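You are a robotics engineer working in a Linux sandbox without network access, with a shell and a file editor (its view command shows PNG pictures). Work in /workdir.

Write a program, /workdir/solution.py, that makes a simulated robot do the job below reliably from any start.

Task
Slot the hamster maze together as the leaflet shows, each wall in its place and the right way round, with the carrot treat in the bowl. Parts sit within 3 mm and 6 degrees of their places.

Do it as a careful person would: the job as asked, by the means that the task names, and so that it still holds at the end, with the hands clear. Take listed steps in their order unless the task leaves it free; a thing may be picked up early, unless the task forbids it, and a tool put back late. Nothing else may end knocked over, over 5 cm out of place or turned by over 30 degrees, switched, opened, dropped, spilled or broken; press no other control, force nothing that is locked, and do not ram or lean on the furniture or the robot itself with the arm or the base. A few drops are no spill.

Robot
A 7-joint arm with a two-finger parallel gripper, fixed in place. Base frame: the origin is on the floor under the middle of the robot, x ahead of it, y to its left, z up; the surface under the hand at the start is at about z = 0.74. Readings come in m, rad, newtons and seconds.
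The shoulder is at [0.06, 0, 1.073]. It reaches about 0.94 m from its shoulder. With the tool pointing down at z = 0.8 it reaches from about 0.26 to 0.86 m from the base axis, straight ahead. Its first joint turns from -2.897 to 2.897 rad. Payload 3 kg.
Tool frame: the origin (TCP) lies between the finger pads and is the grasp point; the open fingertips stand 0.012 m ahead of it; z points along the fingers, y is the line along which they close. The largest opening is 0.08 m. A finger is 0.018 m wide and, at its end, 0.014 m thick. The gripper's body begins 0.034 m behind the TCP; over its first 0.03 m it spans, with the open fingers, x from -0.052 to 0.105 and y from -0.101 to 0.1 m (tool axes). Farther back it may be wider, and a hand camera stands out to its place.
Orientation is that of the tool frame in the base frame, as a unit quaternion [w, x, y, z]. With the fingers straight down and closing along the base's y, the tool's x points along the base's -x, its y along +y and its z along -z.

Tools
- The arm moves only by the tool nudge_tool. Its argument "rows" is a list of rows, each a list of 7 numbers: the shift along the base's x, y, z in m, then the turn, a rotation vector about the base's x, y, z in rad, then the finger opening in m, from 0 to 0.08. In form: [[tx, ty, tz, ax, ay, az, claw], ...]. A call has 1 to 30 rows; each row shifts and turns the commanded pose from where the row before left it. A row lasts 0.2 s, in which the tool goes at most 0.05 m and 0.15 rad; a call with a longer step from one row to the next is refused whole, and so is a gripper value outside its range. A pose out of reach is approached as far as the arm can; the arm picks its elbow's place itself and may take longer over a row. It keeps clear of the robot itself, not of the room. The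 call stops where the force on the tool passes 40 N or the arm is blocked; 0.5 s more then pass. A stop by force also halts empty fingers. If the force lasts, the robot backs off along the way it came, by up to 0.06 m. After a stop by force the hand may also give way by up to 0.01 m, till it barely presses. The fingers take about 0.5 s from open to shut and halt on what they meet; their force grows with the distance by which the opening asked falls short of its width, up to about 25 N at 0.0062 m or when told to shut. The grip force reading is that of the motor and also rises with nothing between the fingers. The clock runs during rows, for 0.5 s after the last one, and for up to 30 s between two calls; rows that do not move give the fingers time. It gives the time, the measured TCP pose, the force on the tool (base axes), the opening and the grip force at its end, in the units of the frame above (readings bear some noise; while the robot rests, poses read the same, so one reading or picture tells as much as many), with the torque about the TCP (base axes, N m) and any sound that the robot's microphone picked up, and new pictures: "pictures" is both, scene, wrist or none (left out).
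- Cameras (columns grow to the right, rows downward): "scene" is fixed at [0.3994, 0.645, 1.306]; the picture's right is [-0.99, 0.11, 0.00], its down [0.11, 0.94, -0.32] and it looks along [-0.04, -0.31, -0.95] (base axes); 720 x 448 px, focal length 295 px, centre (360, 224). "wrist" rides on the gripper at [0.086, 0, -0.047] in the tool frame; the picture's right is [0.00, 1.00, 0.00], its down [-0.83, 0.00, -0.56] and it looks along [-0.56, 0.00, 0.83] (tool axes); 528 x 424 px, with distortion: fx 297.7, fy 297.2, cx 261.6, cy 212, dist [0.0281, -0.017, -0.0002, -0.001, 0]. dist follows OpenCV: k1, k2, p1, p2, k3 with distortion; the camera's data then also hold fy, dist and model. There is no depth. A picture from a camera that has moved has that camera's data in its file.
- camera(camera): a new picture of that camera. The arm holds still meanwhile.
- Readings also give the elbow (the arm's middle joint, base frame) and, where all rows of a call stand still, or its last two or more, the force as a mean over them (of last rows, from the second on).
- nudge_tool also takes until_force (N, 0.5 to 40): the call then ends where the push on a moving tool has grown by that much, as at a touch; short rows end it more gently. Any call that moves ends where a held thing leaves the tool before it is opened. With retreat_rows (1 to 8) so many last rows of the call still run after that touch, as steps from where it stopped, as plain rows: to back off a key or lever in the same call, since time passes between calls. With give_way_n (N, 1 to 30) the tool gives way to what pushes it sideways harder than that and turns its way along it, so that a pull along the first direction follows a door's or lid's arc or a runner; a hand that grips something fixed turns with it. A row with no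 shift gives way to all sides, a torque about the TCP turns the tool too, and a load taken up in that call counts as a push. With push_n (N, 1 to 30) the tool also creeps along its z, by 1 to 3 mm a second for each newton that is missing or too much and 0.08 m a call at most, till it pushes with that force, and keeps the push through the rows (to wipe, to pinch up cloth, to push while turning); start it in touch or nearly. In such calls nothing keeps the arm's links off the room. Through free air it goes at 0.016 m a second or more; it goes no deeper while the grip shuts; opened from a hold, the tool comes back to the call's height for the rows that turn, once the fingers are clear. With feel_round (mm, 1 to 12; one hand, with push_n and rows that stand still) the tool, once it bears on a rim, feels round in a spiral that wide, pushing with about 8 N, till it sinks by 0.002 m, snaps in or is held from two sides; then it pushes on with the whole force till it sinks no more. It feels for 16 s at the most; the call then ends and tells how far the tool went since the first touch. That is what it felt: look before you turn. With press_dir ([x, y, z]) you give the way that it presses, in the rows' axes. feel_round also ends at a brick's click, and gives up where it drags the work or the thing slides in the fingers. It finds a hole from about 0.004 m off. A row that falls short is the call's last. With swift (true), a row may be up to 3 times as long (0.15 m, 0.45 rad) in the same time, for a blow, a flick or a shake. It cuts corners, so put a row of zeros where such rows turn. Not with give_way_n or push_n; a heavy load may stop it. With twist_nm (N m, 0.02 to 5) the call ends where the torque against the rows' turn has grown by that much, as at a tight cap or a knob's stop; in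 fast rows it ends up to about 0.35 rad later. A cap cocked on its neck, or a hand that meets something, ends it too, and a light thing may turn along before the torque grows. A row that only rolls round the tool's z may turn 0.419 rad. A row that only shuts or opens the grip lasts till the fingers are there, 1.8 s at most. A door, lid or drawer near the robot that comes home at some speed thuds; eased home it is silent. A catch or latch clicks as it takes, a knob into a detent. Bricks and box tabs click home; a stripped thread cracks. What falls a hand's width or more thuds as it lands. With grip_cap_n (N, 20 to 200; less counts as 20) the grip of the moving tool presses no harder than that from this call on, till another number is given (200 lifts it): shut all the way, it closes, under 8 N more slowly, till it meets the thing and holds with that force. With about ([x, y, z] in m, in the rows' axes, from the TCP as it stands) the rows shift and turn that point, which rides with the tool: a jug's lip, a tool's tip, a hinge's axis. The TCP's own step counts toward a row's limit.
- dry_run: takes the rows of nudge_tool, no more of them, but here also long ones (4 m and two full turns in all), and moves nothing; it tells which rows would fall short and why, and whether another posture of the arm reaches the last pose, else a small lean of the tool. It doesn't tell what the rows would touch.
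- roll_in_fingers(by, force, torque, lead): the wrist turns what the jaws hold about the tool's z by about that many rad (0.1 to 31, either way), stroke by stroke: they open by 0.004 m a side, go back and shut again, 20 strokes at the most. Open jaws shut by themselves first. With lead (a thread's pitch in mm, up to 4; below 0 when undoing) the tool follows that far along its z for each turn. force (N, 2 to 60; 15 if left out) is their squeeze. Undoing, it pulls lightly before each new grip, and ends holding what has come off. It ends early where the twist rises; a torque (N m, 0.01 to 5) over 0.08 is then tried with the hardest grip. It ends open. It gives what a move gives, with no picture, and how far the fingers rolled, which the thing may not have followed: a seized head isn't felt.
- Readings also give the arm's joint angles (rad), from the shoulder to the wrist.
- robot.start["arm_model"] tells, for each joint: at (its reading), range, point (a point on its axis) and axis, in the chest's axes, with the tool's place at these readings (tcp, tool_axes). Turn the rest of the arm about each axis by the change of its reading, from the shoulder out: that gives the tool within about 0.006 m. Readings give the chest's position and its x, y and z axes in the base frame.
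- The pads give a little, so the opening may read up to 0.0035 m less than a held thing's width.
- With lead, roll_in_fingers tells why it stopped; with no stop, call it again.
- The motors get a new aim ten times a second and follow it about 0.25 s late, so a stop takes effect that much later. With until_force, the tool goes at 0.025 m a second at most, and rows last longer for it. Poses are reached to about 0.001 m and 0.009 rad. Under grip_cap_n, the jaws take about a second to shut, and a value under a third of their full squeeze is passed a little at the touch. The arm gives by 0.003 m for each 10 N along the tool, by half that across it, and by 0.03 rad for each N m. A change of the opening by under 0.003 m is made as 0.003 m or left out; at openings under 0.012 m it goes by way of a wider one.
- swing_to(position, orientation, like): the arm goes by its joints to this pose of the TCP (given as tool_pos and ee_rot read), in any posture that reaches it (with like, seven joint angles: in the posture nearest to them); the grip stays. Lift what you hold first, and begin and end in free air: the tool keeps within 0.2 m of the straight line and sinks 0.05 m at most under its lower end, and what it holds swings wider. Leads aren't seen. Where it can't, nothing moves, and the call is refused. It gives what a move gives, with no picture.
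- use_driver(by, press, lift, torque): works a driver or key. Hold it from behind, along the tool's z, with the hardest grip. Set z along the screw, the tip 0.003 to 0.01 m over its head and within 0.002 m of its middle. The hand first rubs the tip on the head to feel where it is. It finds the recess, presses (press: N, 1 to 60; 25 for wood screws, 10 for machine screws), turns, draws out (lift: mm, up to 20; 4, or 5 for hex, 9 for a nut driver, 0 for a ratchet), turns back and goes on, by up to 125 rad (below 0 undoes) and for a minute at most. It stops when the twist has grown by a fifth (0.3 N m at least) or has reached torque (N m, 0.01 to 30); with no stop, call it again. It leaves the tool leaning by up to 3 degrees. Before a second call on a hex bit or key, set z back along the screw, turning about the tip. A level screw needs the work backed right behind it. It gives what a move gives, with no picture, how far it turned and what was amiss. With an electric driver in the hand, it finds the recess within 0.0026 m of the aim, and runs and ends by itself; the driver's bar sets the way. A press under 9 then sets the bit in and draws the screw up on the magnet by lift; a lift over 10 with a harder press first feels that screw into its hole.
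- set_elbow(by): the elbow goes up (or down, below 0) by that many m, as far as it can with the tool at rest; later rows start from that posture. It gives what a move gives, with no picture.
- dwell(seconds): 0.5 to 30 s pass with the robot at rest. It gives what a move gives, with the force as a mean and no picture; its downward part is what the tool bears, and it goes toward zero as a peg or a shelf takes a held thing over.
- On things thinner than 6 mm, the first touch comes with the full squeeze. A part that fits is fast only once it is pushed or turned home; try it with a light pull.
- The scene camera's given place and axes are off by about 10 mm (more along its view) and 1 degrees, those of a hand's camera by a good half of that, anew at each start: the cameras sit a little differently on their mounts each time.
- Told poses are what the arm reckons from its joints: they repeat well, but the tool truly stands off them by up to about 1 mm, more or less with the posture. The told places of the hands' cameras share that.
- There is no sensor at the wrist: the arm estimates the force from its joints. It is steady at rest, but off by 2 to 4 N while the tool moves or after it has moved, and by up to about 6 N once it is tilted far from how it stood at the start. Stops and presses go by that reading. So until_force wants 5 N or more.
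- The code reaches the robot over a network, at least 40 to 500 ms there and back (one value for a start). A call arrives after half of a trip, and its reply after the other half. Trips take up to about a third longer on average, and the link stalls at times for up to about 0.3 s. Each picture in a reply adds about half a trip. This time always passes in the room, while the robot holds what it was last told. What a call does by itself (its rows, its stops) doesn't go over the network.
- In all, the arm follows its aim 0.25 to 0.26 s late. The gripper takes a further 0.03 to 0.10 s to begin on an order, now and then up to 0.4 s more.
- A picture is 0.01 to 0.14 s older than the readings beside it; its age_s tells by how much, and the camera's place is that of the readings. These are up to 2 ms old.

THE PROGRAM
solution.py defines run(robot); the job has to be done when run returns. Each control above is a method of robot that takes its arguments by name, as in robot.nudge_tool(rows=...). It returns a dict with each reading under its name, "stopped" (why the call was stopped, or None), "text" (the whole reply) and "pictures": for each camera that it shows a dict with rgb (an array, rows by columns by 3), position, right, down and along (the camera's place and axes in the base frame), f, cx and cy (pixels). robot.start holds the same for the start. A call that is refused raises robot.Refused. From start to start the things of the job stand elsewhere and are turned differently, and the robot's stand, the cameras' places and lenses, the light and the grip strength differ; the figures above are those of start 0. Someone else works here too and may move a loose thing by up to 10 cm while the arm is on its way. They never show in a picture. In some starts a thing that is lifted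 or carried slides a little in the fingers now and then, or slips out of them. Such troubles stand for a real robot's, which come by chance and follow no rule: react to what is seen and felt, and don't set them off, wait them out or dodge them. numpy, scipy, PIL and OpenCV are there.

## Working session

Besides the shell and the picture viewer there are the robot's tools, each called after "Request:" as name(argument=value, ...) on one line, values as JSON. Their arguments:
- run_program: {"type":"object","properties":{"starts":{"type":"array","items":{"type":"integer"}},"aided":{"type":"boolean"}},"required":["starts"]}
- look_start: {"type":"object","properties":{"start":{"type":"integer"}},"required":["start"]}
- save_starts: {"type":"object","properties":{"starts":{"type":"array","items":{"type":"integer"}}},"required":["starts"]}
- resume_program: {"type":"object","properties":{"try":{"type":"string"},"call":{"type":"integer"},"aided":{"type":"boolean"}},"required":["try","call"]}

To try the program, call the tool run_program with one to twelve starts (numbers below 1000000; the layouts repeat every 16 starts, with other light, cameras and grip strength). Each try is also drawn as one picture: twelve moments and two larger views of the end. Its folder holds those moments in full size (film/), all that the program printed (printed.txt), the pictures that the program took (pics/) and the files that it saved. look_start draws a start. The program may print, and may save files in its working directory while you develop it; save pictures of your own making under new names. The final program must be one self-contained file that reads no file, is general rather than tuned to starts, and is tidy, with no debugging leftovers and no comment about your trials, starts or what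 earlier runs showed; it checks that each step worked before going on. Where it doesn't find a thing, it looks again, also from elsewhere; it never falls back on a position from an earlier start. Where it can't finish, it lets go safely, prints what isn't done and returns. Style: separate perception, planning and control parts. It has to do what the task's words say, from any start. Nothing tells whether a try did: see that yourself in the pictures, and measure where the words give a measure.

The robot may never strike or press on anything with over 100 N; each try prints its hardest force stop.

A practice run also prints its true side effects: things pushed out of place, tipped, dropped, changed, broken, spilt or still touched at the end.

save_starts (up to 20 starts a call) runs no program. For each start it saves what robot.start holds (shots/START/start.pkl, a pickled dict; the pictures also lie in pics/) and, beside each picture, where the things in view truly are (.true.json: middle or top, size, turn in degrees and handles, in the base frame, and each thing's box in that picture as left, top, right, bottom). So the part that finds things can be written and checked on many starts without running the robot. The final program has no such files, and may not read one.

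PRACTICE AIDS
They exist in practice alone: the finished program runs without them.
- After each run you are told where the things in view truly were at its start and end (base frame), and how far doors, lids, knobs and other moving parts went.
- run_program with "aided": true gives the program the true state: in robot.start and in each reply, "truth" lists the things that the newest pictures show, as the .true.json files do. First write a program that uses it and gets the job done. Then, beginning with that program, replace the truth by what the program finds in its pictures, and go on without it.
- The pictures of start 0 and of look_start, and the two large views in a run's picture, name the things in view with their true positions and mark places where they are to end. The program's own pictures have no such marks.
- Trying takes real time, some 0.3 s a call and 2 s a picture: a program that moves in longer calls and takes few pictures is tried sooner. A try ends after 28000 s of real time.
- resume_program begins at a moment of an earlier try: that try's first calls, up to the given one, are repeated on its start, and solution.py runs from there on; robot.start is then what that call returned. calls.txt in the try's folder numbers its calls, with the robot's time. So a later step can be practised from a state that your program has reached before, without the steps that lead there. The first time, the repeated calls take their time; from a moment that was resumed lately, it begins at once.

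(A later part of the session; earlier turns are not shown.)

```bash
cd /workdir && cat src/40_parts.py
```

```text
def hues(rgb):
    """The logarithms of red to green and of blue to green."""
    logs = np.log(np.maximum(rgb, 0) + 4)
    return np.stack([logs[..., 0] - logs[..., 1], logs[..., 2] - logs[..., 1]], axis=-1)


def colour_mask(part, rgb):
    """The pixels that have the colour of a bowl, a carrot or a post's head."""
    rgb = cv2.GaussianBlur(rgb, (0, 0), 1.1)
    red, blue = np.moveaxis(hues(rgb), -1, 0)
    if isinstance(part, Bowl):
        return ndimage.binary_fill_holes((blue - red > 0.33) & (blue > 0.06))
    if isinstance(part, Carrot):
        wood = np.median(rgb[(red > 0) & (red < 0.4) & (np.abs(blue + 0.45) < 0.25)], axis=0)
        glossy = (red > hues(wood)[0] + 0.22) & (blue < -0.7 * red) & (blue > -1.6) & (rgb[..., 0] > 0.6 * wood[0])
        return glossy | (red > 0.6) & (blue < -0.65)
    return (red > 0.9) & (blue > -0.7) if part.colour == "red" else (red < -0.35) & (blue < -0.25)


def ground_spots(part, view):
    """Middles of the coloured patches that may be the bowl or the carrot, the likeliest first."""
    height, area = (BOWL_HEIGHT, 0.001) if isinstance(part, Bowl) else (CARROT_SIDE, 0.0003)
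    mask = colour_mask(part, view.picture.rgb)
    if not mask.any():
        return []
    ground = view.picture.on_level(view.eye, np.argwhere(mask)[:, ::-1], BOARD_Z + height / 2)
    mask[mask] = ~hidden([Box(box.frame, box.half + 0.003) for box in view.blockers], view.eye, ground)
    labels, count = ndimage.label(ndimage.binary_opening(mask, iterations=2))
    found = []
    for label in range(1, count + 1):
        hull = cv2.convexHull(np.argwhere(labels == label)[:, ::-1].astype(np.int32))
        pixels = np.argwhere(cv2.fillConvexPoly(np.zeros(mask.shape, np.uint8), hull, 1))[:, ::-1]
        point = view.picture.on_level(view.eye, pixels.mean(axis=0), BOARD_Z + height / 2)[0]
        point = view.picture.on_level(view.eye, pixels.mean(axis=0), ground_level(point) + height / 2)[0]
        depth = apply(inverse(view.eye), point)[2]
        misfit = abs(np.log(len(pixels) * depth ** 2 / view.picture.focal.prod() / area))
        if misfit < 1.3 and on_table(point):
            found.append((misfit, point))
    return [point for _, point in sorted(found, key=lambda item: item[0])]


def head_spots(post, alike, view, other):
    """Points at which both views show a patch of the colour of a post's head, not counting the walls that look `alike`."""
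    def roundness(view):
        mask = colour_mask(post, view.picture.rgb)
        if mask.any():
            mask[mask] = ~hidden(alike, view.eye, view.picture.on_level(view.eye, np.argwhere(mask)[:, ::-1], TABLE_Z))
        return cv2.GaussianBlur(np.float32(mask), (0, 0), 4) - cv2.GaussianBlur(np.float32(mask), (0, 0), 12)

    first, second, found = roundness(view), roundness(other), []
    for row, column in np.argwhere((first == ndimage.maximum_filter(first, 11)) & (first > 0.15)):
        line = np.linspace(*(view.picture.on_level(view.eye, (column, row), z)[0] for z in (TABLE_Z, 0.13)), 150)
        free = view.shows(line) & other.shows(line) & (distance_from(view.blockers, line) > 0.002)
        votes = sample(second, other.picture.project(other.eye, line)[None])[0] * free
        if votes.max() > 0.15 and on_table(line[np.argmax(votes)]):
            found.append((-votes.max() - first[row, column], line[np.argmax(votes)]))
    return [point for _, point in sorted(found, key=lambda item: item[0])]


@dataclass
class Cue:
    """Edges to look for in an image of a view. `outline` gives them for a camera place in the part's frame."""
    view: View
    image: np.ndarray
    outline: Callable
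    contrast: float


def fit_pose(cues, starts, spread, pivot, reaches=(5, 3, 2)):
    """Fits a part's pose to its edges. From each start it may shift and turn about the pivot by about `spread`.

    Returns the best pose and the share of its edges that were found.
    """
    def frame_of(p):
        return start @ pose(p[:3] + pivot, p[3:6]) @ pose(np.negative(pivot))

    def misses(p):
        back = inverse(frame_of(p))
        return np.concatenate([e.misses(back @ cue.view.eye) for e, cue in zip(edges, cues)])

    results = []
    for start in starts:
        fit = np.zeros(6)
        for reach in reaches:
            frame = frame_of(fit)
            edges = [cue.view.edges(cue.image, frame, cue.outline(apply(inverse(frame), cue.view.eye[:3, 3])),
                                    reach, cue.contrast) for cue in cues]
            fit = robust_fit(misses, fit, np.maximum(spread, 1e-7), max(0.25 * reach, 0.5))
        good = np.sum(np.exp(-0.5 * (misses(fit) / 0.7) ** 2))
        results.append((frame_of(fit), good / max(sum(e.sought for e in edges), 20)))
    return max(results, key=lambda result: result[1])


def likeliest(cues, frames, shifts, count):
    """Of all the frames, each moved by all the shifts, those whose outlines lie best on the pictures' edges."""
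    scores = np.zeros((len(frames), len(shifts)))
    for cue in cues:
        picture, eye = cue.view.picture, cue.view.eye
        slopes = [cv2.Sobel(cv2.GaussianBlur(cue.image, (0, 0), 1.3), -1, *way) / 8 for way in ((1, 0), (0, 1))]
        for row, frame in zip(scores, frames):
            outline = cue.outline(apply(inverse(frame), eye[:3, 3])).moved(frame)
            outline = outline.only(cue.view.shows(outline.points))
            if len(outline.points):
                pixels = picture.project(eye, outline.points + shifts[:, None])
                slope = sum(np.atleast_3d(sample(image, pixels)) * normal[:, None]
                            for image, normal in zip(slopes, outline.normals(picture, eye).T))
                slope = slope[..., 0] if cue.image.ndim == 2 else np.linalg.norm(slope, axis=2)
                row += np.tanh(slope / (2 * cue.contrast)).sum(axis=1)
    found = []
    for _ in range(count):
        k, j = np.unravel_index(np.argmax(scores), scores.shape)
        scores[k, np.linalg.norm(shifts - shifts[j], axis=1) < 0.005] = -np.inf
        found.append(shifted(frames[k], shifts[j]))
    return found


def grid(*axes):
    return np.stack(np.meshgrid(*axes, indexing="ij"), axis=-1).reshape(-1, len(axes))


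AROUND = grid(np.arange(-14, 15, 2), np.arange(-14, 15, 2), (-4, 0, 4)) * MM


def round_sides(eye, low, high, count):
    """The two lines that bound a round piece, from a (radius, z) to a higher one, as seen from a point."""
    (r0, z0), (r1, z1) = low, high
    facing = unit(eye * (1, 1, 0))
    cos = np.clip((r0 + (r1 - r0) * (eye[2] - z0) / (z1 - z0)) / np.linalg.norm(eye[:2]), -0.9, 0.9)
    outs = [cos * facing + way * np.sqrt(1 - cos ** 2) * np.cross(EZ, facing) for way in (-1, 1)]
    return Outline.join([Outline.line(r0 * out + z0 * EZ, r1 * out + z1 * EZ, -out, count) for out in outs])


def round_end(eye, radius, z, inward, count):
    """The arc that bounds the end of a round piece as seen from a point; the piece lies `inward` along z of it."""
    ring = Outline.circle((0, 0, z), radius, 3 * count, -1)
    return ring.only(ring.toward @ unit(eye * (1, 1, 0)) * np.sign((eye[2] - z) * inward) < -0.5)


def bowl_cues(view):
    def rim(eye):
        if eye[2] < BOWL_HEIGHT:
            return round_end(eye, BOWL_RADIUS, BOWL_HEIGHT, -1, 14)
        top = (0, 0, BOWL_HEIGHT)
        return Outline.join([Outline.circle(top, BOWL_BORE, 40), Outline.circle(top, BOWL_RADIUS, 40, -1)])

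    def body(eye):
        return Outline.join([round_end(eye, BOWL_FOOT, 0.0008, 1, 16),
                             round_sides(eye, (BOWL_FOOT, 0.002), (BOWL_FOOT, 0.010), 6),
                             round_sides(eye, (BOWL_RADIUS, 0.018), (BOWL_RADIUS, 0.026), 4)])

    return [Cue(view, view.picture.rgb @ np.float32([-0.4, 0, 1]), rim, 2.0), Cue(view, view.picture.rgb, body, 4.0)]


def carrot_cues(view):
    def outline(eye):
        half, parts = CARROT_SIDE / 2, []
        for along, a, b in ((EX, EY, EZ), (EY, EZ, EX), (EZ, EX, EY)):
            for one, other in ((a, b), (a, -b), (-a, b), (-a, -b)):
                if (eye @ one > half) != (eye @ other > half):
                    middle = (one + other) * half
                    parts.append(Outline.line(middle - 0.8 * half * along, middle + 0.8 * half * along, -one - other, 7))
        return Outline.join(parts)

    red, green, _ = cv2.split(view.picture.rgb)
    return [Cue(view, np.clip((red - green) / (red + green + 15), 0.05, 0.4), outline, 0.025)]


def post_cues(view):
    def body(eye):
        neck, shoulder = POST_HEAD_SPAN
        return Outline.join([round_sides(eye, (POST_RADIUS, 0.016), (POST_RADIUS, 0.085), 14),
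                             round_end(eye, POST_HEAD_RADIUS, neck, 1, 10),
                             round_sides(eye, (POST_HEAD_RADIUS, neck + 0.001), (POST_HEAD_RADIUS, shoulder - 0.001), 3),
                             round_sides(eye, (0.0060, shoulder + 0.003), (0.0027, POST_HEIGHT - 0.001), 5),
                             round_end(eye, 0.002, POST_HEIGHT, -1, 6)])

    def tip(eye):
        return Outline.join([round_end(eye, POST_RADIUS, 0.0013, 1, 12),
                             round_sides(eye, (POST_RADIUS, 0.003), (POST_RADIUS, 0.016), 5)])

    return [Cue(view, view.picture.rgb, body, 4.0), Cue(view, view.picture.rgb @ np.float32([1, 0, -1.5]), tip, 2.0)]


def wall_profile(shape):
    """The straight edges of a wall without its doorways, in the wall's middle plane."""
    half, height, (low, high) = shape.half, shape.height, shape.slot_span
    joints = np.r_[-half, shape.slots, half]
    parts = [Outline.line((side * half, 0, 0.003), (side * half, 0, height - 0.003), -side * EX, 10) for side in (-1, 1)]
    parts += [Outline.line((slot + side * 0.0023, 0, low + 0.005), (slot + side * 0.0023, 0, high - 0.005), side * EX, 4)
              for slot in shape.slots for side in (-1, 1)]
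    for left, right in zip(joints[:-1], joints[1:]):
        count = round((right - left) / 0.012)
        parts.append(Outline.line((left + 0.004, 0, height), (right - 0.004, 0, height), -EZ, count))
    return Outline.join(parts)


def wall_cues(view, shape, profile=None, face=False):
    """A wall's edges: those of its silhouette, or of the `face` that is turned to the camera."""
    profile = profile or wall_profile(shape)

    def outline(eye):
        cut_hidden = face | (np.sum((eye - profile.points) * profile.toward, axis=1) > 0)
        return Outline(profile.points + np.outer((cut_hidden - 0.5) * np.sign(eye[1]) * THICKNESS, EY), profile.along, profile.toward)

    return [Cue(view, view.picture.rgb, outline, 5.0)]


def cues_of(part, views):
    if isinstance(part, Wall):
        return [cue for view in views for cue in wall_cues(view, part.shape)]
    return [cue for view in views for cue in {Bowl: bowl_cues, Carrot: carrot_cues, Post: post_cues}[type(part)](view)]


def locate_bowl(bowl, views, middle):
    """The bowl near a point. It may stand askew, as over the board's edge, or lie on its side."""
    def best(leans):
        starts = likeliest(cues, [pose(middle, lean) @ pose(-bowl.middle) for lean in leans], AROUND, 8)
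        return fit_pose(cues, starts, (0.005, 0.005, 0.004, 0.2, 0.2, 0), bowl.middle)

    cues, ways = cues_of(bowl, views), Outline.circle(np.zeros(3), 1, 24).points
    frame, share = best([0 * EX, *25 * DEG * ways[::3]])
    if share < 0.55:
        frame, share = max((frame, share), best([np.pi * EX, *90 * DEG * ways]), key=lambda result: result[1])
    level = ground_level(frame[:3, 3])
    if tilt(frame) < 8 * DEG and abs(frame[2, 3] - level) < 0.004:
        rim = apply(frame, (0, 0, BOWL_HEIGHT))
        return fit_pose(cues, [pose((*rim[:2], level))], (0.003, 0.003, 0.0002, 0, 0, 0), bowl.middle, (3, 2))
    return axis_frame(frame[:3, 3], frame[:3, 2]), share


def locate_carrot(carrot, views, middle):
    """The carrot near a point: flat on the ground, unless it fits much better askew."""
    cues, turns = cues_of(carrot, views), np.outer((0, 22, 45, 67), EZ) * DEG
    starts = likeliest(cues, [pose(middle, turn) for turn in turns], AROUND, 4)
    free = fit_pose(cues, starts, (0.004, 0.004, 0.004, 0.2, 0.2, 0.4), carrot.middle)
    middle = np.r_[free[0][:2, 3], ground_level(free[0][:3, 3]) + CARROT_SIDE / 2]
    flat = fit_pose(cues, [pose(middle, turn) for turn in turns], (0.004, 0.004, 0.0005, 0, 0, 0.4), carrot.middle)
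    return flat if flat[1] > 0.75 * free[1] else free


def locate_post(post, views, head):
    """A post whose head is near a point. It may stand, lean or lie; its shaft shows as a bar that leads off the head."""
    ways = np.vstack([Outline.circle(np.sin(rise) * EZ, np.cos(rise), int(180 * np.cos(rise)) + 1).points
                      for rise in np.arange(-90, 21, 2) * DEG])
    shafts = head + ways[:, None] * np.linspace(0.018, 0.1, 21)[:, None]
    room = distance_from(views[0].blockers + fixed_boxes(), shafts)
    rests = (room[:, :-4].min(axis=1) > 0) & (room[:, 8:].min(axis=1) < 0.01) & (shafts[:, -1, 2] > TABLE_Z - 0.004)
    ways, shafts = ways[rests], shafts[rests]
    if not rests.any():
        return pose(head), 0.0
    scores = np.zeros(len(ways))
    for view in views:
        image = cv2.GaussianBlur(np.log(view.picture.rgb + 10), (0, 0), 1.5)
        aside = 1.8 * POST_RADIUS * unit(np.cross(ways[:, None], shafts - view.eye[:3, 3]))
        left, middle, right = (sample(image, view.picture.project(view.eye, shafts + k * aside)) for k in (-1, 0, 1))
        contrast = np.minimum(np.linalg.norm(middle - left, axis=2), np.linalg.norm(middle - right, axis=2))
        woody = np.exp(-0.5 * np.sum(((middle[..., ::2] - middle[..., 1:2] - SHAFT_HUE) / (0.25, 0.45)) ** 2, axis=2))
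        scores += np.sum(np.where(view.shows(shafts), np.tanh(contrast / 0.3) * woody, 0.4), axis=1)
    starts, pivot = [], POST_HEAD_Z * EZ
    for _ in range(8):
        way = ways[np.argmax(scores)]
        scores[ways @ way > np.cos(5 * DEG)] = 0
        starts.append(axis_frame(head, -way) @ pose(-pivot))
    frame, share = fit_pose(cues_of(post, views), starts, (0.004, 0.004, 0.004, 0.05, 0.05, 0), pivot, (6, 3, 2))
    return axis_frame(frame[:3, 3], frame[:3, 2]), share


def confirm(part, views, frame):
    """A part at a pose where it was left. A post may also lean, and a bowl may have stuck a little above it."""
    cues = cues_of(part, views)
    if isinstance(part, Wall):
        return fit_pose(cues, [frame], (0.001, 0.0005, 0.0003, 0.02, 0.002, 0.002), np.zeros(3), (2, 2))
    step, rises, play = (0.5, [0], 0.0005) if isinstance(part, Post) else (1, range(0, 14, 2), 0.003)
    leaning = [frame @ pose(rotvec=lean * step * DEG) for lean in grid(*[np.arange(-4 / step, 4.1 / step)] * 2, [0])]
    starts = [frame] + likeliest(cues, leaning, np.outer(rises, MM * EZ), 4)
    return fit_pose(cues, starts, (play, play, play, 0.03, 0.03, 0), np.zeros(3))


def carrot_in_bowl(carrot, view, bowl):
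    """Whether enough orange shows in the mouth of the bowl."""
    mouth = np.vstack([Outline.circle(BOWL_HEIGHT * EZ, radius, count).points
                       for radius, count in ((0.003, 6), (0.007, 14), (0.011, 22))])
    pixels = view.picture.project(view.eye, apply(bowl, mouth))
    return sample(colour_mask(carrot, view.picture.rgb).astype(np.float32), pixels[None]).mean() > 0.1


def face_points(frame, eye, xs, zs):
    """Points on the face of a wall that is turned to the camera."""
    side = np.sign(apply(inverse(frame), eye[:3, 3])[1]) * (THICKNESS / 2 + 1e-4)
    return apply(frame, np.stack(np.meshgrid(xs, side, zs), axis=-1).reshape(-1, 3))


def wall_colour(view, shape, frame):
    xs = np.add.outer(shape.bays, (-0.015, -0.005, 0.005, 0.015)).ravel()
    points = face_points(frame, view.eye, xs, shape.height - np.array([0.008, 0.013]))
    return hues(np.median(view.colours(points), axis=0))


def right_way_round(wall, view, frame):
    """The wall's pose, or that pose turned end for end, whichever puts its doorways where they show."""
    shape, marks = wall.shape, []
    for bay in shape.bays:
        z = shape.door_height - np.array([0.005, 0.008, 0.011])
        door, card = (np.log(np.maximum(view.colours(face_points(frame, view.eye, bay + np.array(xs), z)), 0) + 4)
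                      for xs in ((-0.006, 0.0, 0.006), (-0.024, 0.024)))
        change = np.median(door, axis=0) - np.median(card, axis=0)
        marks.append(np.linalg.norm(change - 0.7 * change.mean()))
    turned_round = np.dot(marks, wall.doors[::-1]) > np.dot(marks, wall.doors) + 0.15
    return frame @ pose(rotvec=np.pi * EZ) if turned_round else frame


def place_in_slot(views, shape, slot):
    """Finds how far along its slot a racked wall stands, by its ends and slits."""
    profile = wall_profile(shape)
    profile = profile.only((profile.along[:, 2] > 0.5) & (profile.points[:, 2] > RAIL_Z - BOARD_Z))
    starts = [slot @ pose(shift * MM * EX) for shift in range(-36, 37, 6)]
    found, _ = fit_pose([cue for view in views for cue in wall_cues(view, shape, profile)], starts,
                        (0.005, 0.0003, 0, 0.01, 0, 0), np.zeros(3), (4, 2))
    return slot @ pose((inverse(slot) @ found)[0, 3] * EX)


def still_there(wall, views, before):
    """Whether the band above a wall's doorways looks as it did in the earlier views, at the place the wall came from."""
    shape, changes = wall.shape, []
    for view, then in zip(views, before):
        points = face_points(wall.rest, view.eye, np.add.outer(shape.bays, np.arange(-0.024, 0.025, 0.004)).ravel(),
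                             np.linspace(shape.door_height + 0.004, shape.height - 0.004, 6))
        now, earlier = (np.log(np.maximum(each.colours(points), 0) + 10) - np.log(np.median(each.picture.rgb) + 10)
                        for each in (view, then))
        changes += list(np.abs(now - earlier).max(axis=1)[view.shows(points) & then.shows(points)])
    return np.sum(np.array(changes) < 0.2) > 0.4 * len(changes)


def new_paint(wall, view, before):
    """For each pixel, how much it looks like a wall's paint and unlike the same place in an earlier view (0 to 1).

    Where a brown or white wall stood then, a change tells little, as wood and paper look much the same.
    """
    now, then = (cv2.GaussianBlur(each.picture.rgb, (0, 0), 1.2) for each in (view, before))
    ground = view.picture.on_level(view.eye, view.picture.pixels, 0.0).reshape(now.shape)
    change = np.log(now + 10) - np.log(np.maximum(sample(then, before.picture.project(before.eye, ground)), 0) + 10)
    change -= np.median(change, axis=(0, 1))
    change = np.tanh((np.linalg.norm(change - 0.7 * change.mean(axis=2, keepdims=True), axis=2) / 0.08) ** 2)
    if wall.colour in ("brown", "white"):
        change[hidden([wall_box(wall.shape, wall.rest, 0.004)], view.eye, ground)] = 0.35
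    paint = np.array(PAINTS[wall.colour])
    misfit = np.min([np.linalg.norm(hues(now) - gloss * paint, axis=2) for gloss in (0.55, 0.8, 1.1)], axis=0)
    return change * np.exp(-(misfit / (0.2 + 0.15 * np.linalg.norm(paint))) ** 4)


def search_wall(wall, views, before):
    """The rough pose of a wall that has come to a new place since two earlier views.

    Poses are drawn at random, and again and again around those whose card covers the new paint best.
    """
    shape, random = wall.shape, np.random.default_rng(0)
    points = grid(np.linspace(-1, 1, 29) * (shape.half + 0.005), [0], np.linspace(-0.005, shape.height + 0.005, 7))
    card = (wall_box(shape, np.eye(4)).distance(points) < 0) & ~wall.in_doorway(points)
    paints, depths = [new_paint(wall, *pair) for pair in zip(views, before)], [view.depths() for view in views]

    def scores(middles, turns):
        places = middles[:, None] + np.einsum("nij,mj->nmi", turns.as_matrix(), points - wall.middle)
        total = -np.sum(card & (places[..., 2] < TABLE_Z), axis=1)
        for view, paint, depth in zip(views, paints, depths):
            column, row = np.moveaxis(np.int32(np.clip(view.picture.project(view.eye, places) + 0.5, 0, view.picture.size - 1)), -1, 0)
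            seen = np.linalg.norm(places - view.eye[:3, 3], axis=2) < depth[row, column] + 0.004
            total = total + np.sum(np.where(card, seen * (paint[row, column] - 0.3), -0.7 * paint[row, column]), axis=1)
        return total

    patches = cv2.GaussianBlur(paints[0], (0, 0), 6).ravel() ** 4
    pixels = views[0].picture.pixels.reshape(-1, 2)[random.choice(len(patches), 12000, p=patches / patches.sum())]
    middles = views[0].picture.on_level(views[0].eye, pixels, random.uniform(TABLE_Z, 0.08, (len(pixels), 1)))
    turns = Rotation.from_euler("xz", random.uniform(-np.pi, np.pi, (len(pixels), 2)))
    for spread in 0.7 ** np.arange(9):
        best = np.argsort(-scores(middles, turns))[:int(20 + 280 * spread)]
        middles, turns = middles[np.resize(best, 4000)], turns[np.resize(best, 4000)]
        noise = spread * random.normal(size=(4000, 6)) * (np.arange(4000) >= len(best))[:, None]
        middles, turns = middles + 0.012 * noise[:, :3], turns * Rotation.from_rotvec(noise[:, 3:] * (0.3, 0.08, 0.08))
    return pose(middles[0], turns[0].as_rotvec()) @ pose(-wall.middle)


def locate_wall(wall, views, rough):
    """A wall near a rough pose, whichever way up and round it is."""
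    shape = wall.shape
    feet = np.sort(np.r_[-shape.half, shape.half, np.add.outer(np.array(shape.bays)[wall.doors], (-DOOR_HALF, DOOR_HALF)).ravel()])
    lines = [Outline.line((left + 0.003, 0, 0), (right - 0.003, 0, 0), EZ, round((right - left) / 0.014))
             for left, right in feet.reshape(-1, 2)]
    lines += [Outline.line((x, 0, 0.003), (x, 0, shape.door_height - 0.02), (-1) ** (k + 1) * EX, 3) for k, x in enumerate(feet[1:-1])]
    lines += [Outline.line((bay - 0.005, 0, shape.door_height), (bay + 0.005, 0, shape.door_height), EZ, 3)
              for bay in np.array(shape.bays)[wall.doors]]
    profile = Outline.join([wall_profile(shape)] + lines)
    turns = [Rotation.from_euler("xz", turn, degrees=True).as_rotvec()
             for turn in product(np.add.outer((0, 180), range(-24, 25, 6)).ravel(), (0, 180))]
    around = grid(*[np.arange(-6, 7, 3)] * 2, np.arange(-9, 10, 3)) * MM
    lengthwise = np.outer(np.arange(-66, 67, 2), rough[:3, 0]) * MM
    frame, share = rough, 0.0
    for shifts, face in ((around, True), (lengthwise, True), (around, True), (around, False)):
        cues = [cue for view in views for cue in wall_cues(view, shape, profile, face)]
        starts = likeliest(cues, [frame @ pose(wall.middle, turn) @ pose(-wall.middle) for turn in turns], shifts, 8)
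        found = fit_pose(cues, starts, (0.005, 0.005, 0.005, 0.1, 0.03, 0.03), wall.middle)
        frame, share = max((frame, share), found, key=lambda result: result[1])
    return frame, share


def clamped(part, frame):
    """A part's pose in the tool frame as the closing jaws leave it: in their middle, with its y across them."""
    up = unit(frame[:3, 2] * (1, 0, 1))
    across = EY * (np.sign(frame[1, 1]) if isinstance(part, Wall) else 1)
    result = pose(frame[:3, 3] * (1, 0, 1))
    result[:3, :3] = np.array([np.cross(across, up), across, up]).T
    return result


def as_held(part, frame, hold):
    """A part's pose, turned about its own z as `clamped` will turn it for this hold."""
    return frame @ hold @ clamped(part, inverse(hold))


class Held:
    """A part in the fingers. `in_hand` is its pose in the tool frame, and `sag` the room to leave under it in case it slides."""

    def __init__(self, part, in_hand):
        self.part, self.sag = part, part.sag
        self.in_hand = self.gripped = in_hand
        self.pivot = inverse(self.gripped)[:3, 3]

    def slid(self, along, up, turn):
        return self.gripped @ pose(self.pivot + (along, 0, up), turn * EY) @ pose(-self.pivot)

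    def measure(self, view):
        """Brings `in_hand` up to date. Returns False if the part has moved too far to be followed."""
        return True


class HeldRound(Held):
    """Follows a bowl or a post in the fingers by its edges."""

    def measure(self, view):
        def fit(starts, spread):
            return fit_pose(cues, [view.tool @ start for start in starts], spread, self.pivot)

        cues = cues_of(self.part, [view])
        turns = np.arange(-9, 10, 3) if isinstance(self.part, Post) else (-8, 0, 8)
        frame, share = fit([self.gripped], (0.0007, 0.0003, 0.0007, 0.01, 0.01, 0))
        if share < 0.75:
            moved = fit([self.in_hand] + [self.slid(0, up * MM, turn * DEG) for up in range(-15, 4, 3) for turn in turns],
                        (0.0015, 0.0003, 0.0015, 0.01, 0.03, 0))
            if moved[1] > share + 0.1:
                frame, share = moved
        if share > 0.3:
            self.in_hand = inverse(view.tool) @ frame
        self.share = share
        return True


class HeldWall(Held):
    """Follows a wall in the fingers by the pattern of its corrugated top edge, which the camera sees from close by."""

    def __init__(self, part, in_hand, view):
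        super().__init__(part, in_hand)
        shape = part.shape
        self.camera = inverse(view.tool) @ view.eye
        xs = np.arange(-shape.half + 0.003, shape.half - 0.003, 0.0004)
        self.strip = np.stack(np.meshgrid(xs, np.array([-1.1, 0, 1.1]) * MM, shape.height), axis=-1)[:, :, 0]
        pixels = view.picture.project(self.camera, apply(self.gripped, self.strip))
        keep = view.picture.contains(pixels[1], 6) & (np.abs(xs - self.pivot[0]) > 0.014)
        if shape is LONG:
            keep &= np.min(np.abs(xs[:, None] - shape.slots), axis=1) > 0.006
        self.strip = self.strip[:, keep]
        self.slide = np.zeros(3)
        self.pattern = self.read(view.picture, self.slide[None])[0][0]

    def read(self, picture, slides):
        """The top edge's pattern for each slide (along, up, turn), and where it lies in the picture."""
        x, y, z = np.moveaxis(self.strip - self.pivot, -1, 0)
        along, up, turn = slides.T[..., None, None]
        cos, sin = np.cos(turn), np.sin(turn)
        points = np.stack(np.broadcast_arrays(along + cos * x + sin * z, y, up - sin * x + cos * z), axis=-1)
        pixels = picture.project(self.camera, apply(self.gripped, points + self.pivot))
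        grey = np.log(cv2.GaussianBlur(picture.rgb.sum(axis=2), (0, 0), 1.0) + 20)
        values = sample(grey, pixels.reshape(len(slides), -1, 2)).reshape(pixels.shape[:-1])
        return values - ndimage.gaussian_filter1d(values, 12, axis=2), picture.contains(pixels)

    def likeness(self, picture, slides):
        values, inside = self.read(picture, slides)
        a, b = values * inside, self.pattern * inside
        match = np.sum(a * b, axis=(1, 2)) / np.sqrt(np.sum(a * a, axis=(1, 2)) * np.sum(b * b, axis=(1, 2)) + 1e-9)
        return match * np.minimum(inside.mean(axis=(1, 2)) + 0.25, 1)

    def measure(self, view):
        def best(slides):
            likeness = self.likeness(view.picture, slides)
            score = likeness - np.minimum(0.03 * np.linalg.norm(slides[:, :2], axis=1) / MM, 0.06)
            return slides[np.argmax(score)], likeness[np.argmax(score)]

        slide, likeness = best(np.vstack([grid([0], [0], np.arange(-6, 6, 0.1) * DEG), self.slide]))
        for scale in (0.4, 0.3, 0.3, 0.2, 0.1, 0.05):
            slide, likeness = best(slide + scale * grid(*[np.arange(-2, 3)] * 3) * (MM, MM, DEG))
        self.share = likeness
        if likeness < 0.75 or np.abs(slide[:2]).max() > 0.002:
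            self.sag = 0.12
            return False
        self.slide, self.in_hand = slide, self.slid(*slide)
        return True


def follow(part, view):
    """Begins to follow a part that has just been gripped, as far as the camera can see it.

    A post that is gripped by its neck needs no following, as its head keeps it from sliding.
    """
    in_hand = clamped(part, inverse(view.tool) @ part.frame)
    by_neck = isinstance(part, Post) and view.picture.gap < POST_RADIUS + POST_HEAD_RADIUS
    if by_neck or isinstance(part, Carrot) or not in_sight(part, inverse(in_hand)):
        return Held(part, in_hand)
    return HeldWall(part, in_hand, view) if isinstance(part, Wall) else HeldRound(part, in_hand)


def in_sight(part, hold):
    """Whether the camera has a good view of a wall's top edge or a post's shaft, when the part is held like this."""
    if isinstance(part, Wall):
        return abs(hold[2, 0]) < 5 * DEG and hold[0, 3] * hold[0, 0] < 0.062
    return not isinstance(part, Post) or hold[2, 0] < 5 * DEG
```

```bash
cd /workdir && cat src/50_plan.py
```

```text
# ----------------------------------------------------------------------------------------------
# Planning
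# ----------------------------------------------------------------------------------------------

def tool_down(position, yaw=0.0, lean=0.0):
    """Fingers down, closing along x with the camera toward -y; then leant (camera lower) and turned about z."""
    down = np.array([[0, -1, 0, 0], [-1, 0, 0, 0], [0, 0, -1, 0], [0, 0, 0, 1.0]])
    return pose(position, yaw * EZ) @ pose(rotvec=lean * EX) @ down


def camera_at(position, yaw=0.0, lean=0.0):
    return tool_down(position, yaw, lean) @ pose(-MOUNT[:3, 3])


def yaw_of(tool):
    return np.arctan2(-tool[1, 1], -tool[0, 1])


def viewpoint(target, distance, yaw=0.0, lean=0.0, swing=0.0):
    """The tool pose that shows the target from a distance, clear of the fingers; `swing` takes it round to one side."""
    tool = tool_down(target, yaw, lean) @ pose(-MOUNT[:3, 3] - distance * np.array([-0.45, 0, 0.89]))
    return turned(tool, swing * pose(rotvec=yaw * EZ)[:3, 1], target)


class Reach:
    """The arm's kinematics with the elbow straight up, for poses in the board frame."""

    MARGINS = np.array([0.1, 0.1, 0.1, 0.12, 0.2, 0.15, 0.15])
    LEAST_BEND, NEAREST, MIDDLE = 0.7, 0.26, 0.5

    def __init__(self, start):
        model = start["arm_model"]
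        self.chest = pose(start["chest position"])
        self.points, self.axes, self.at = (np.array(model[key], float) for key in ("point", "axis", "at"))
        self.axes = unit(self.axes)
        self.tool = pose(model["tcp"], Rotation.from_matrix(np.array(model["tool_axes"]).T).as_rotvec())
        self.low, self.high = np.array(model["range"]).T + [self.MARGINS, -self.MARGINS]
        self.low[3] = self.LEAST_BEND
        self.board = np.eye(4)

    def forward(self, joints):
        """The tool's pose in the chest's frame, and its Jacobian."""
        frame, points, axes = np.eye(4), [], []
        for point, axis, angle in zip(self.points, self.axes, joints - self.at):
            points.append(apply(frame, point))
            axes.append(frame[:3, :3] @ axis)
            step = pose(rotvec=angle * axis)
            step[:3, 3] = point - step[:3, :3] @ point
            frame = frame @ step
        frame = frame @ self.tool
        return frame, np.hstack([np.cross(axes, frame[:3, 3] - np.array(points)), axes]).T

    def bearing(self, target):
        position = (inverse(self.chest) @ self.board @ target)[:3, 3] - self.points[0]
        return np.arctan2(position[1], position[0])

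    def roll(self, target):
        """About where the last joint stands for this pose."""
        closing = (self.board @ target)[:3, 1]
        middle = (self.low[6] + self.high[6]) / 2
        return (self.bearing(target) + np.arctan2(closing[0], closing[1]) - middle + np.pi) % (2 * np.pi) - np.pi + middle

    def joints(self, target):
        """Joint angles that reach the pose with room to spare, or None."""
        goal = inverse(self.chest) @ self.board @ target
        if np.linalg.norm(goal[:2, 3]) < self.NEAREST:
            return None
        joints = np.clip([self.bearing(target), 0.4, 0, 1.8, 0, 0.9, self.roll(target)], self.low, self.high)
        for _ in range(25):
            frame, jacobian = self.forward(joints)
            error = np.concatenate(difference(goal, frame))
            if np.abs(error).max() < 5e-4:
                return joints
            jacobian[:, 2] = 0
            step = jacobian.T @ np.linalg.solve(jacobian @ jacobian.T + 1e-4 * np.eye(6), error)
            joints = np.clip(joints + step / max(1, np.abs(step).max() / 0.4), self.low, self.high)
        return None

    def easy(self, target):
        """The pose, moved toward the middle of the arm's range as far as needed to be easily reached, or None."""
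        shoulder = apply(inverse(self.board) @ self.chest, self.points[0])
        outward = (target[:3, 3] - shoulder) * (1, 1, 0)
        way = unit(outward) * np.sign(self.MIDDLE - np.linalg.norm(outward))
        for distance in np.arange(0, 0.16, 0.015):
            joints = self.joints(shifted(target, distance * way))
            if joints is not None and joints[3] > 1.0:
                return shifted(target, distance * way)
        return None

    def route(self, start, goal, step=np.inf):
        """Poses from start to goal, at most about `step` apart, that turn the wrist the way which its last joint allows."""
        turn = (self.bearing(goal) - self.roll(goal)) - (self.bearing(start) - self.roll(start))
        shift, rest = difference(goal, turned(start, turn * EZ, start[:3, 3]))
        rest = pose(rotvec=-turn * EZ)[:3, :3] @ rest
        here = start[:3, 3]
        count = 1 + int(max(abs(turn) / 2.0, (np.linalg.norm(shift) + 0.13 * abs(turn)) / step))
        return [shifted(turned(turned(start, k * rest, here), k * turn * EZ, here), k * shift)
                for k in np.arange(1, count + 1) / count]


def box_points(box, spacing):
    axes = [np.linspace(-half, half, max(int(np.ceil(2 * half / spacing)), 1) + 1) for half in box.half]
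    points = np.stack(np.meshgrid(*axes), axis=-1).reshape(-1, 3)
    return apply(box.frame, points[np.any(np.abs(points) > box.half - 1e-9, axis=1)])


HAND_POINTS = np.vstack([box_points(Box.between(low, high), 0.008) for low, high in (
    ((-0.020, -0.101, -0.110), (0.020, 0.101, -0.034)),
    ((-0.052, -0.030, -0.110), (0.035, 0.030, -0.044)),
    ((0.065, -0.022, -0.110), (0.125, 0.022, -0.058)),
    ((0.082, -0.008, -0.058), (0.090, 0.008, -0.046)),
    ((-0.050, -0.050, -0.200), (0.050, 0.050, -0.110)))])
LEAFLET_ROOM = Box.between((-0.25, 0.225, -0.1), (0.35, 0.5, 0.26))
STEEPEST_LEAN, RUN_UP = 68 * DEG, 0.006


@cache
def finger_points(opening):
    return np.vstack([box_points(box, 0.004) for box in finger_boxes(np.eye(4), opening)])


def room_for_hand(tool, openings, obstacles, margin):
    """The least gap between the hand and the obstacles as it comes straight down to a pose; below 0 if too tight."""
    fingers = np.vstack([finger_points(opening) for opening in openings])
    points = apply(tool, np.vstack([HAND_POINTS, fingers]))
    margins = np.repeat([margin, 0.0015], [len(HAND_POINTS), len(fingers)])
    near, room = [box for box in obstacles + [LEAFLET_ROOM] if box.distance(tool[:3, 3]) < 0.25], np.inf
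    for (rise, step), box in product(((0.0, 17), (0.0, 1), (0.02, 1), (0.04, 1), (0.07, 1)), near):
        room = min(room, np.min(box.distance(points[::step] + rise * EZ) - margins[::step]))
        if room < 0:
            break
    return room


def travel_heights(way, opening, load, obstacles):
    """How high the TCP has to be at each pose of a way for the hand and its load (boxes in the tool frame) to pass over everything."""
    cell, corner = 0.004, np.array([-0.9, -0.9])
    skyline = np.full((450, 450), TABLE_Z, np.float32)
    for corners in sorted((box_points(box, np.inf) for box in obstacles), key=lambda corners: corners[:, 2].max()):
        cv2.fillConvexPoly(skyline, cv2.convexHull(np.int32((corners[:, :2] - corner) / cell)), float(corners[:, 2].max()))
    skyline = ndimage.maximum_filter(skyline, 9)
    points = np.vstack([HAND_POINTS] + [box_points(box, 0.015) for box in finger_boxes(np.eye(4), opening)]
                       + [box_points(box, 0.015) for box in load])
    heights = []
    for tool in way:
        x, y, z = apply(tool, points).T
        rows, columns = np.clip(np.int32(([y, x] - corner[:, None]) / cell), 0, len(skyline) - 1)
        heights.append(np.max(skyline[rows, columns] - z) + tool[2, 3] + 0.015)
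    return np.array(heights)


def clears(wall, hold):
    """Whether the hand's body and camera keep clear of the wall that it holds."""
    return wall_box(wall.shape, np.eye(4)).distance(apply(hold, HAND_POINTS)).min() > 0.008


def holds(part):
    """Ways to hold a part, as (cost, the tool's pose in the part's frame)."""
    found = []
    if isinstance(part, Wall):
        for yaw, along, lean, depth in product((90, -90), (0, 5, -5, 10, -10, 30, -30, 40, -40, 50, -50, 60, -60),
                                               (0, 10, 20, 30), (20, 11)):
            hold = tool_down((along * MM, 0, part.shape.height - depth * MM), yaw * DEG, lean * DEG)
            if clears(part, hold):
                found.append((abs(along) / 30 + lean / 8 + (20 - depth) / 8, hold))
    elif isinstance(part, Post):
        found += [(0, tool_down(POST_NECK_Z * EZ, yaw * DEG)) for yaw in range(0, 360, 15)]
        for yaw, lean, back in product(range(0, 360, 30), np.array([0, 20, -20, 45, -45, 55, -55, 65, -65, 88, -88]), (0, 8.5, 10)):
            if lean or not back:
                grip = (0, -np.sign(lean) * back * MM, POST_HEAD_Z - 0.004 * (abs(lean) < 30))
                found.append((2 + abs(lean) / 60 + back / 10, pose(rotvec=yaw * DEG * EZ) @ tool_down(grip, 0, lean * DEG)))
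    else:
        bowl = isinstance(part, Bowl)
        fingertip = BOWL_HEIGHT - 0.0125 if bowl else CARROT_SIDE / 2 - 0.007
        yaws = ([(yaw, 0) for yaw in range(0, 360, 15)] if bowl else
                [(yaw + skew, abs(skew) / 15) for yaw in range(0, 360, 90) for skew in (0, 7, -7, 18, -18)])
        for lean in np.array([0, 15, -15, 23, -23, 32, -32, 45, -45]) * DEG:
            z = fingertip + 0.012 * np.cos(lean) + 0.009 * abs(np.sin(lean))
            for yaw, cost in yaws:
                hold = pose(rotvec=yaw * DEG * EZ) @ tool_down((0, -0.008 * np.sin(lean), z), 0, lean)
                found.append((cost + abs(lean) / (25 * DEG), hold))
    return found


def homes(part, floor):
    """The poses in which a part is at home."""
    if isinstance(part, Wall):
        turns = (0, 180) if part.symmetric else (0,)
    else:
        turns = range(0, 360, 90 if isinstance(part, Carrot) else 15)
    return [floor @ part.home @ pose(rotvec=turn * DEG * EZ) for turn in turns]


def nearest_home(part, floor):
    return min(homes(part, floor), key=lambda home: np.linalg.norm(difference(home, part.frame)[1]))


def at_home(part, floor):
    home = nearest_home(part, floor)
    shift = apply(part.frame, part.middle) - apply(home, part.middle)
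    if isinstance(part, Wall):
        return above_home(part, floor) and shift[2] < 0.0022 and abs(part.frame[2, 0]) < DEG
    return np.linalg.norm(shift) < 0.002 and tilt(part.frame) < 5 * DEG


def above_home(part, floor):
    """Whether a wall or a post has entered its place, though it may lean or not be right down."""
    feet = np.outer((-1, 1), part.shape.half * EX) if isinstance(part, Wall) else np.zeros((1, 3))
    offsets = apply(inverse(nearest_home(part, floor)) @ part.frame, feet) - feet
    return np.abs(offsets[:, :2]).max() < 0.004 and offsets[:, 2].max() < part.entry - 0.001 and tilt(part.frame) < 10 * DEG


def slot_at(frame):
    """The rack slot that a wall at this pose stands in, turned the wall's way, or None."""
    for slot, turn in product(RACKS[LONG] + RACKS[CROSS], (0, np.pi)):
        slot = slot @ pose(rotvec=turn * EZ)
        (along, across, up), (roll, pitch, yaw) = difference(inverse(slot) @ frame, np.eye(4))
        if abs(along) < 0.06 and max(abs(across), abs(up)) < 0.003 and abs(roll) < 8 * DEG and max(abs(pitch), abs(yaw)) < DEG:
            return slot
    return None


def free_slots(wall, obstacles):
    """The poses in which a wall can be stood in its rack."""
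    slots = [slot @ pose(rotvec=turn * EZ) for slot in RACKS[wall.shape] for turn in (0, np.pi)]
    return [slot for slot in slots
            if all(box.distance(box_points(wall_box(wall.shape, slot), 0.01)).min() > 0.008 for box in obstacles)]


def open_width(part):
    return part.width + (0.020 if isinstance(part, Wall) else 0.016)


def way_out(part):
    """The first shift of a part that has been gripped. A leaning post may reach through a doorway and is drawn out lengthwise."""
    return 0.09 * part.frame[:3, 2] if isinstance(part, Post) and 15 * DEG < tilt(part.frame) < 70 * DEG else 0.015 * EZ


def way_up(tool, opening, load, obstacles):
    """The small sideways shift after which the hand and its load (a box in the tool frame) rise past everything."""
    def room(shift):
        gaps = [distance_from(obstacles, points + shift + rise * EZ).min() for rise in np.arange(0.005, 0.12, 0.015)]
        return min(*gaps, 0.005) - 0.1 * np.linalg.norm(shift)

    points = apply(tool, np.vstack([HAND_POINTS, finger_points(opening), box_points(load, 0.004)]))
    return max(0 * EZ, *Outline.circle(0 * EZ, 0.009, 8).points, key=room)


def strain(tool, openings, obstacles, reach, margin=0.006):
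    """What it costs to be tight for room or at arm's length; infinite where the hand can't get to."""
    room = room_for_hand(tool, openings, obstacles, margin) if -tool[2, 2] > np.cos(STEEPEST_LEAN) else -1
    postures = [reach.joints(shifted(tool, rise * EZ)) for rise in (0, 0.13)] if room >= 0 else [None]
    if any(joints is None for joints in postures):
        return np.inf
    return 0.5 * max(0.0, 1 - room / 0.005) + 10 * max(0.0, 0.95 - postures[0][3])


def awkward(tool, reach):
    """What it costs to have the wrist turned far, or the tool leaning."""
    return 0.25 * (reach.roll(tool) + 0.8) ** 2 + np.arccos(-np.clip(tool[2, 2], -1, 1)) / (60 * DEG) + 3 * abs(tool[2, 1])


def plan_carry(part, candidates, goals, obstacles, reach):
    """The best hold with which the part can be taken and set at one of the goals: (hold, goal) or None."""
    best_cost, best = np.inf, None
    for cost, hold in sorted(((cost + awkward(part.frame @ hold, reach), hold) for cost, hold in candidates),
                             key=lambda item: item[0]):
        if cost >= best_cost:
            break
        cost += strain(part.frame @ hold, (open_width(part), part.width), obstacles, reach)
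        for goal in sorted(goals, key=lambda goal: awkward(goal @ hold, reach)):
            total = cost + 0.3 * awkward(goal @ hold, reach)
            if total >= best_cost:
                break
            total += strain(goal @ hold, [part.width + LOOSE], obstacles, reach)
            if total < best_cost:
                best_cost, best = total, (hold, as_held(part, goal, hold))
    return best


def edge_hold(cost, frame, x, z, width, yaw=0, roll=0, leans=(0, 8)):
    """Holds of a lying wall by two edges that are `width` apart, on either side of the spot (x, z) on its face.

    Each is (cost, the tool's pose, the tool's pose in the wall's frame, width).
    """
    up, depth = np.sign(frame[2, 1]), max(0.002, (width / 2 + 0.008) * np.sin(abs(roll) * DEG))
    tips = pose((x, up * THICKNESS / 2, z), -up * 90 * DEG * EX) @ pose(-depth * EZ, roll * DEG * EY)
    for turn, lean in product((0, 180), np.unique(np.outer((-1, 1), leans))):
        corner = np.sign(lean) * FINGER_HALF * (abs(lean) > 15)
        hold = tips @ tool_down(np.zeros(3), (yaw + turn) * DEG, lean * DEG) @ pose((-corner, 0, -FINGERTIP))
        yield cost + abs(abs(lean) - leans[0]) / 10, frame @ hold, hold, width


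def edge_holds(wall, _):
    """Firm holds of a lying wall: by an end and the doorway next to it, or by its top and its foot if it is low enough."""
    shape = wall.shape
    leg = shape.half - shape.bays[-1] - DOOR_HALF
    for (side, door), z in product(((-1, wall.doors[0]), (1, wall.doors[-1])), np.arange(0.004, shape.door_height - 0.027, 0.004)):
        if door:
            yield from edge_hold(0, wall.frame, side * (shape.half - leg / 2), z, leg)
    for x in np.arange(-0.096, 0.1, 0.012):
        if shape.height < WIDE_OPEN - 0.006 and not wall.in_doorway(x * EX, -0.002):
            yield from edge_hold(1 + abs(x) / 0.1, wall.frame, x, shape.height / 2, shape.height, 90)


def lying(frame):
    return abs(frame[2, 1]) > 0.8


def pressed(shape, frame, spot, obstacles):
    """The pose into which a lying wall tips when a spot on it is pressed down."""
    card = grid(np.linspace(MM - shape.half, shape.half - MM, 54), [0], np.linspace(MM, shape.height - MM, 21))
    under, sky = apply(frame, card) - THICKNESS / 2 * EZ, 100.0
    drops = (np.array([box.entered(sky * EZ, under) for box in obstacles]) - 1) * sky
    drops = np.where(drops > -THICKNESS, drops, np.inf).min(axis=0).clip(max=0.1)
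    *slope, drop = linprog(-EZ, np.c_[(card - spot)[:, ::2], np.ones(len(card))], drops, bounds=(None, None)).x
    return shifted(turned(frame, np.cross(EZ, frame[:3, :3:2] @ slope), apply(frame, spot)), -drop * EZ)


def slit_holds(wall, obstacles):
    """Holds of a lying wall for which the tool is tilted, so that one fingertip's edge can be pressed into a slit.

    The other finger goes on the wall's end next to the slit, or on the long edge across from the slit's mouth.
    """
    shape, (low, high) = wall.shape, wall.shape.slot_span
    inward = 1 if low == 0 else -1
    bottom, edge = (high, shape.height) if low == 0 else (low, 0.0)
    for slot in shape.slots:
        frame = pressed(shape, wall.frame, (slot, 0, bottom - inward * 0.013), obstacles)
        cost = np.linalg.norm(difference(frame, wall.frame)[1]) / (8 * DEG)
        if abs(slot) < 0.07:
            yield from edge_hold(cost + abs(slot) / 0.04, frame, slot, (bottom + edge) / 2, abs(edge - bottom), 90, leans=(35, 28))
            continue
        tab, side = shape.half - abs(slot) - THICKNESS / 2, np.sign(slot)
        for z in bottom - inward * np.arange(0.012, high - low, 0.003):
            frame = pressed(shape, wall.frame, (slot - side * 0.008, 0, z), obstacles)
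            cost = abs(z - (low + high) / 2) / 0.01 + np.linalg.norm(difference(frame, wall.frame)[1]) / (8 * DEG)
            for roll in (30, 26, 22, 18):
                yield from edge_hold(cost + (30 - roll) / 8, frame, side * (shape.half - 0.007), z, tab, roll=side * roll)


def edge_opening(width):
    return min(width + 0.012, WIDE_OPEN)


def trestle_places(wall, floor):
    """Poses for a lying wall on top of the full cross rack, or of the maze's long walls, with its top edge jutting out."""
    if wall.shape is LONG:
        edges = [pose((RACKS[CROSS][2][0, 3], -CROSS.half, BOARD_Z + CROSS.height))]
    else:
        edges = [floor @ pose((side * (LONG.half + 0.02), np.mean(GROOVE_Y), SEAT_Z + LONG.height), side * 90 * DEG * EZ)
                 for side in (-1, 1)]
    over = pose(rotvec=np.pi * (wall.frame[2, 1] < 0) * EZ)
    return [edge @ pose(THICKNESS / 2 * EZ, 90 * DEG * EX) @ over @ pose(-wall.shape.height * EZ) for edge in edges]


def plan_lifting(candidates, places, obstacles, reach):
    """The best way to lift a lying wall by its edges to one of the places: (tool pose, hold, width, place) or None."""
    for _, tool, hold, width in sorted(candidates, key=lambda item: item[0] + awkward(item[1], reach)):
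        if strain(tool, (edge_opening(width), width), obstacles, reach, 0.002) < np.inf:
            for place in places():
                if strain(shifted(place, 0.004 * EZ) @ hold, [width + LOOSE], obstacles, reach, 0.002) < np.inf:
                    return tool, hold, width, place
    return None


def plan_pinch(wall, slots, obstacles, reach):
    """How to take a fallen wall by its faces at its top edge, for one of the slots. The tool may be steeper than the wall.

    Returns the tool's pose as the jaws shut, their opening before, and the hold that results as they rise, or None.
    """
    shape, axis = wall.shape, np.cross(wall.frame[:3, 2], wall.frame[:3, 1] * np.sign(wall.frame[2, 1]))
    places = shape.bays + shape.slots + tuple(np.outer((-1, 1), shape.half + np.array([-0.005, 0.0])).flat)
    candidates = product(np.array([20, 11]) * MM, np.array([0, 12, 24, 28, 32, 36, 40]) * DEG, places,
                         np.array([0, 15, -15, 30, -30]) * DEG, (90 * DEG, -90 * DEG))
    for depth, skew, x, lean, yaw in sorted(candidates, key=lambda c: -c[0] / 0.004 + c[1] / 0.3 + abs(c[2]) / 0.1 + abs(c[3]) / 0.3):
        hold = tool_down((x, 0, shape.height - depth), yaw, lean)
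        tool, opening = turned(wall.frame @ hold, skew * axis, apply(wall.frame, hold[:3, 3])), open_width(wall) + 0.035 * np.sin(skew)
        if wall.in_doorway(hold[:3, 3] - EZ * FINGERTIP / np.cos(skew), 0.002) or not clears(wall, hold):
            continue
        if strain(tool, (opening, wall.width), obstacles, reach) < np.inf and \
                any(strain(slot @ hold, [wall.width + LOOSE], obstacles, reach) < np.inf for slot in slots):
            return tool, opening, hold
    return None


def plan_shoves(wall, obstacles, reach):
    """Ways to push a fallen wall with the shut fingers, the shortest first: (the tool's first pose, its last, where the wall ends).

    A wall that leans is only pushed lengthwise.
    """
    def gaps(shift):
        return np.array([box.distance(card + shift).min() for box in obstacles])

    shape, frame, found = wall.shape, wall.frame, []
    card = box_points(wall_box(shape, frame), 0.002)
    least = np.minimum(gaps(0), 0) - 0.0009
    halves = np.array([shape.half * EX, shape.height / 2 * EZ])
    for (out, across), side in product((halves, halves[::-1]) if lying(frame) else (halves,), (-1, 1)):
        way = -side * unit(frame[:3, :3] @ out * (1, 1, 0))
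        touches = []
        for lean, share, yaw in product(np.array([0, 15, -15, 30, -30]) * DEG, (0, 0.3, -0.3, 0.6, -0.6), (0, 180, 90, -90)):
            spot = wall.middle + side * out + share * across
            tip = apply(frame, spot)
            tip[2] = max(tip[2] - 0.006, ground_level(tip) + 0.0016 + FINGER_HALF * abs(np.sin(lean)))
            tip -= (FINGER_HALF if yaw % 180 else 0.014) * way
            tool = tool_down(tip, np.arctan2(way[1], way[0]) + yaw * DEG, lean) @ pose(-FINGERTIP * EZ)
            if not wall.in_doorway(spot) and strain(shifted(tool, -RUN_UP * way), [0.0], obstacles + wall.boxes(frame), reach) < np.inf:
                touches.append(tool)
        for length in np.arange(1, 12) * 0.012:
            touches = [tool for tool in touches if strain(shifted(tool, length * way), [0.0], obstacles, reach) < np.inf]
            end = shifted(frame, length * way)
            end = pressed(shape, end, wall.middle, obstacles) if lying(frame) else end
            falls = (apply(frame, wall.middle) - apply(end, wall.middle))[2] > 0.02
            if not touches or falls or np.any(gaps(length * way) < least):
                break
            found.append((length, shifted(touches[0], -RUN_UP * way), shifted(touches[0], length * way), end))
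    return [shove for _, *shove in sorted(found, key=lambda item: item[0])]


def openness(wall, frame, others):
    """How far from the other parts the freest stretch of a wall is."""
    return distance_from(others, apply(frame, wall.middle + np.outer(wall.shape.slots, EX))).max()


def plan_tipping(bowl, obstacles, reach):
    """A hold and a goal that turn a bowl which is not upright far enough for it to fall onto its next side."""
    candidates = [(back / 10, shifted(tool_down(bowl.middle, yaw, lean * DEG), back * MM * bowl.frame[2, :3]))
                  for yaw, lean, back in product((0, np.pi), range(-180, 180, 5), (3, 8))]
    middle = apply(bowl.frame, bowl.middle)
    goal = shifted(turned(bowl.frame, -60 * DEG * bowl.frame[:3, 0], middle), 0.006 * EZ)
    return plan_carry(bowl, candidates, [goal], obstacles, reach)


def slides(part, obstacles):
    """The ways in which a part can be slid, as lists of poses, those that end most in the open first.

    A lying post swings about its tip, and never over a step, from which it would roll away; other parts go straight.
    """
    def room(frame):
        return min(box.distance(apply(frame, body)).min() for box in standing + [LEAFLET_ROOM])

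    if isinstance(part, Post):
        ways = [[turned(part.frame, side * turn * DEG * EZ, part.frame[:3, 3]) for turn in range(0, 100, 10)] for side in (-1, 1)]
    else:
        ways = [[shifted(part.frame, length * MM * way) for length in range(0, 160, 10)] for way in Outline.circle(0 * EZ, 1, 24).points]
    box = part.boxes(np.eye(4))[-1]
    body, start, found = box_points(box, 0.01), (part.frame @ box.frame)[:3, 3], []
    standing = [box for box in obstacles if box_points(box, np.inf)[:, 2].max() > apply(part.frame, body)[:, 2].min() + 0.005]
    for way in ways:
        for count, frame in enumerate(way[1:], 2):
            end = apply(frame, body).mean(axis=0)
            if room(frame) < min(room(part.frame), 0.003) - MM or end[1] < min(start[1], TABLE_EDGE_Y + 0.04):
                break
            drop = ground_level(start) - ground_level(end + 0.02 * unit(end - start))
            if drop and isinstance(part, Post):
                break
            found.append((0.3 * np.linalg.norm(end - start) + abs(drop) - min(room(frame), 0.07), way[:count]))
    return [way for _, way in sorted(found, key=lambda item: item[0]) if len(way) > 2]


def plan_rakes(part, post, obstacles, reach):
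    """Ways to slide a small part with a post's tip, in it or behind it: (hold, the post's poses, where the part ends)."""
    inside = isinstance(part, Bowl) and tilt(part.frame) < 20 * DEG
    contacts, radius = (np.outer((0.09, 0.07), EZ), POST_RADIUS) if isinstance(part, Post) else ([part.middle], 0.6 * part.width)
    upright = [(cost, hold) for cost, hold in holds(post) if cost == 0]
    for way, contact in product(slides(part, obstacles), contacts):
        points = np.array([apply(frame, contact) for frame in way])
        back = np.full(len(way), POST_RADIUS - BOWL_BORE if inside else POST_RADIUS + radius)
        back[0] = 0 if inside else back[0] + 0.0025
        tips = points - back[:, None] * unit(np.gradient(points, axis=0)) - min(radius / 2, 0.006) * EZ
        if min(box.distance(tips + POST_RADIUS * EZ).min() for box in obstacles) > POST_RADIUS + 0.0007:
            plan = plan_carry(post, upright, [pose(tips[0], turn * DEG * EZ) for turn in range(0, 360, 30)], obstacles, reach)
            if plan:
                yield plan[0], [shifted(plan[1], tip - tips[0]) for tip in tips], way[-1]


def resting_places(post, obstacles):
    """Free places on the board where a post can be laid down."""
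    places = [axis_frame((x, y, BOARD_Z + 0.006), unit(way + 0.04 * EZ)) @ pose(-post.middle)
              for x, y in ((-0.215, -0.115), (0.215, -0.135), (0.3, -0.135)) for way in Outline.circle(0 * EZ, 1, 12).points]
    axis = np.linspace(0, POST_HEIGHT, 12)[:, None] * EZ
    return [place for place in places if all(ground_level(point) == BOARD_Z for point in apply(place, axis))
            and all(box.distance(apply(place, axis) + 0.008 * EZ).min() > 0.01 for box in obstacles)]
```

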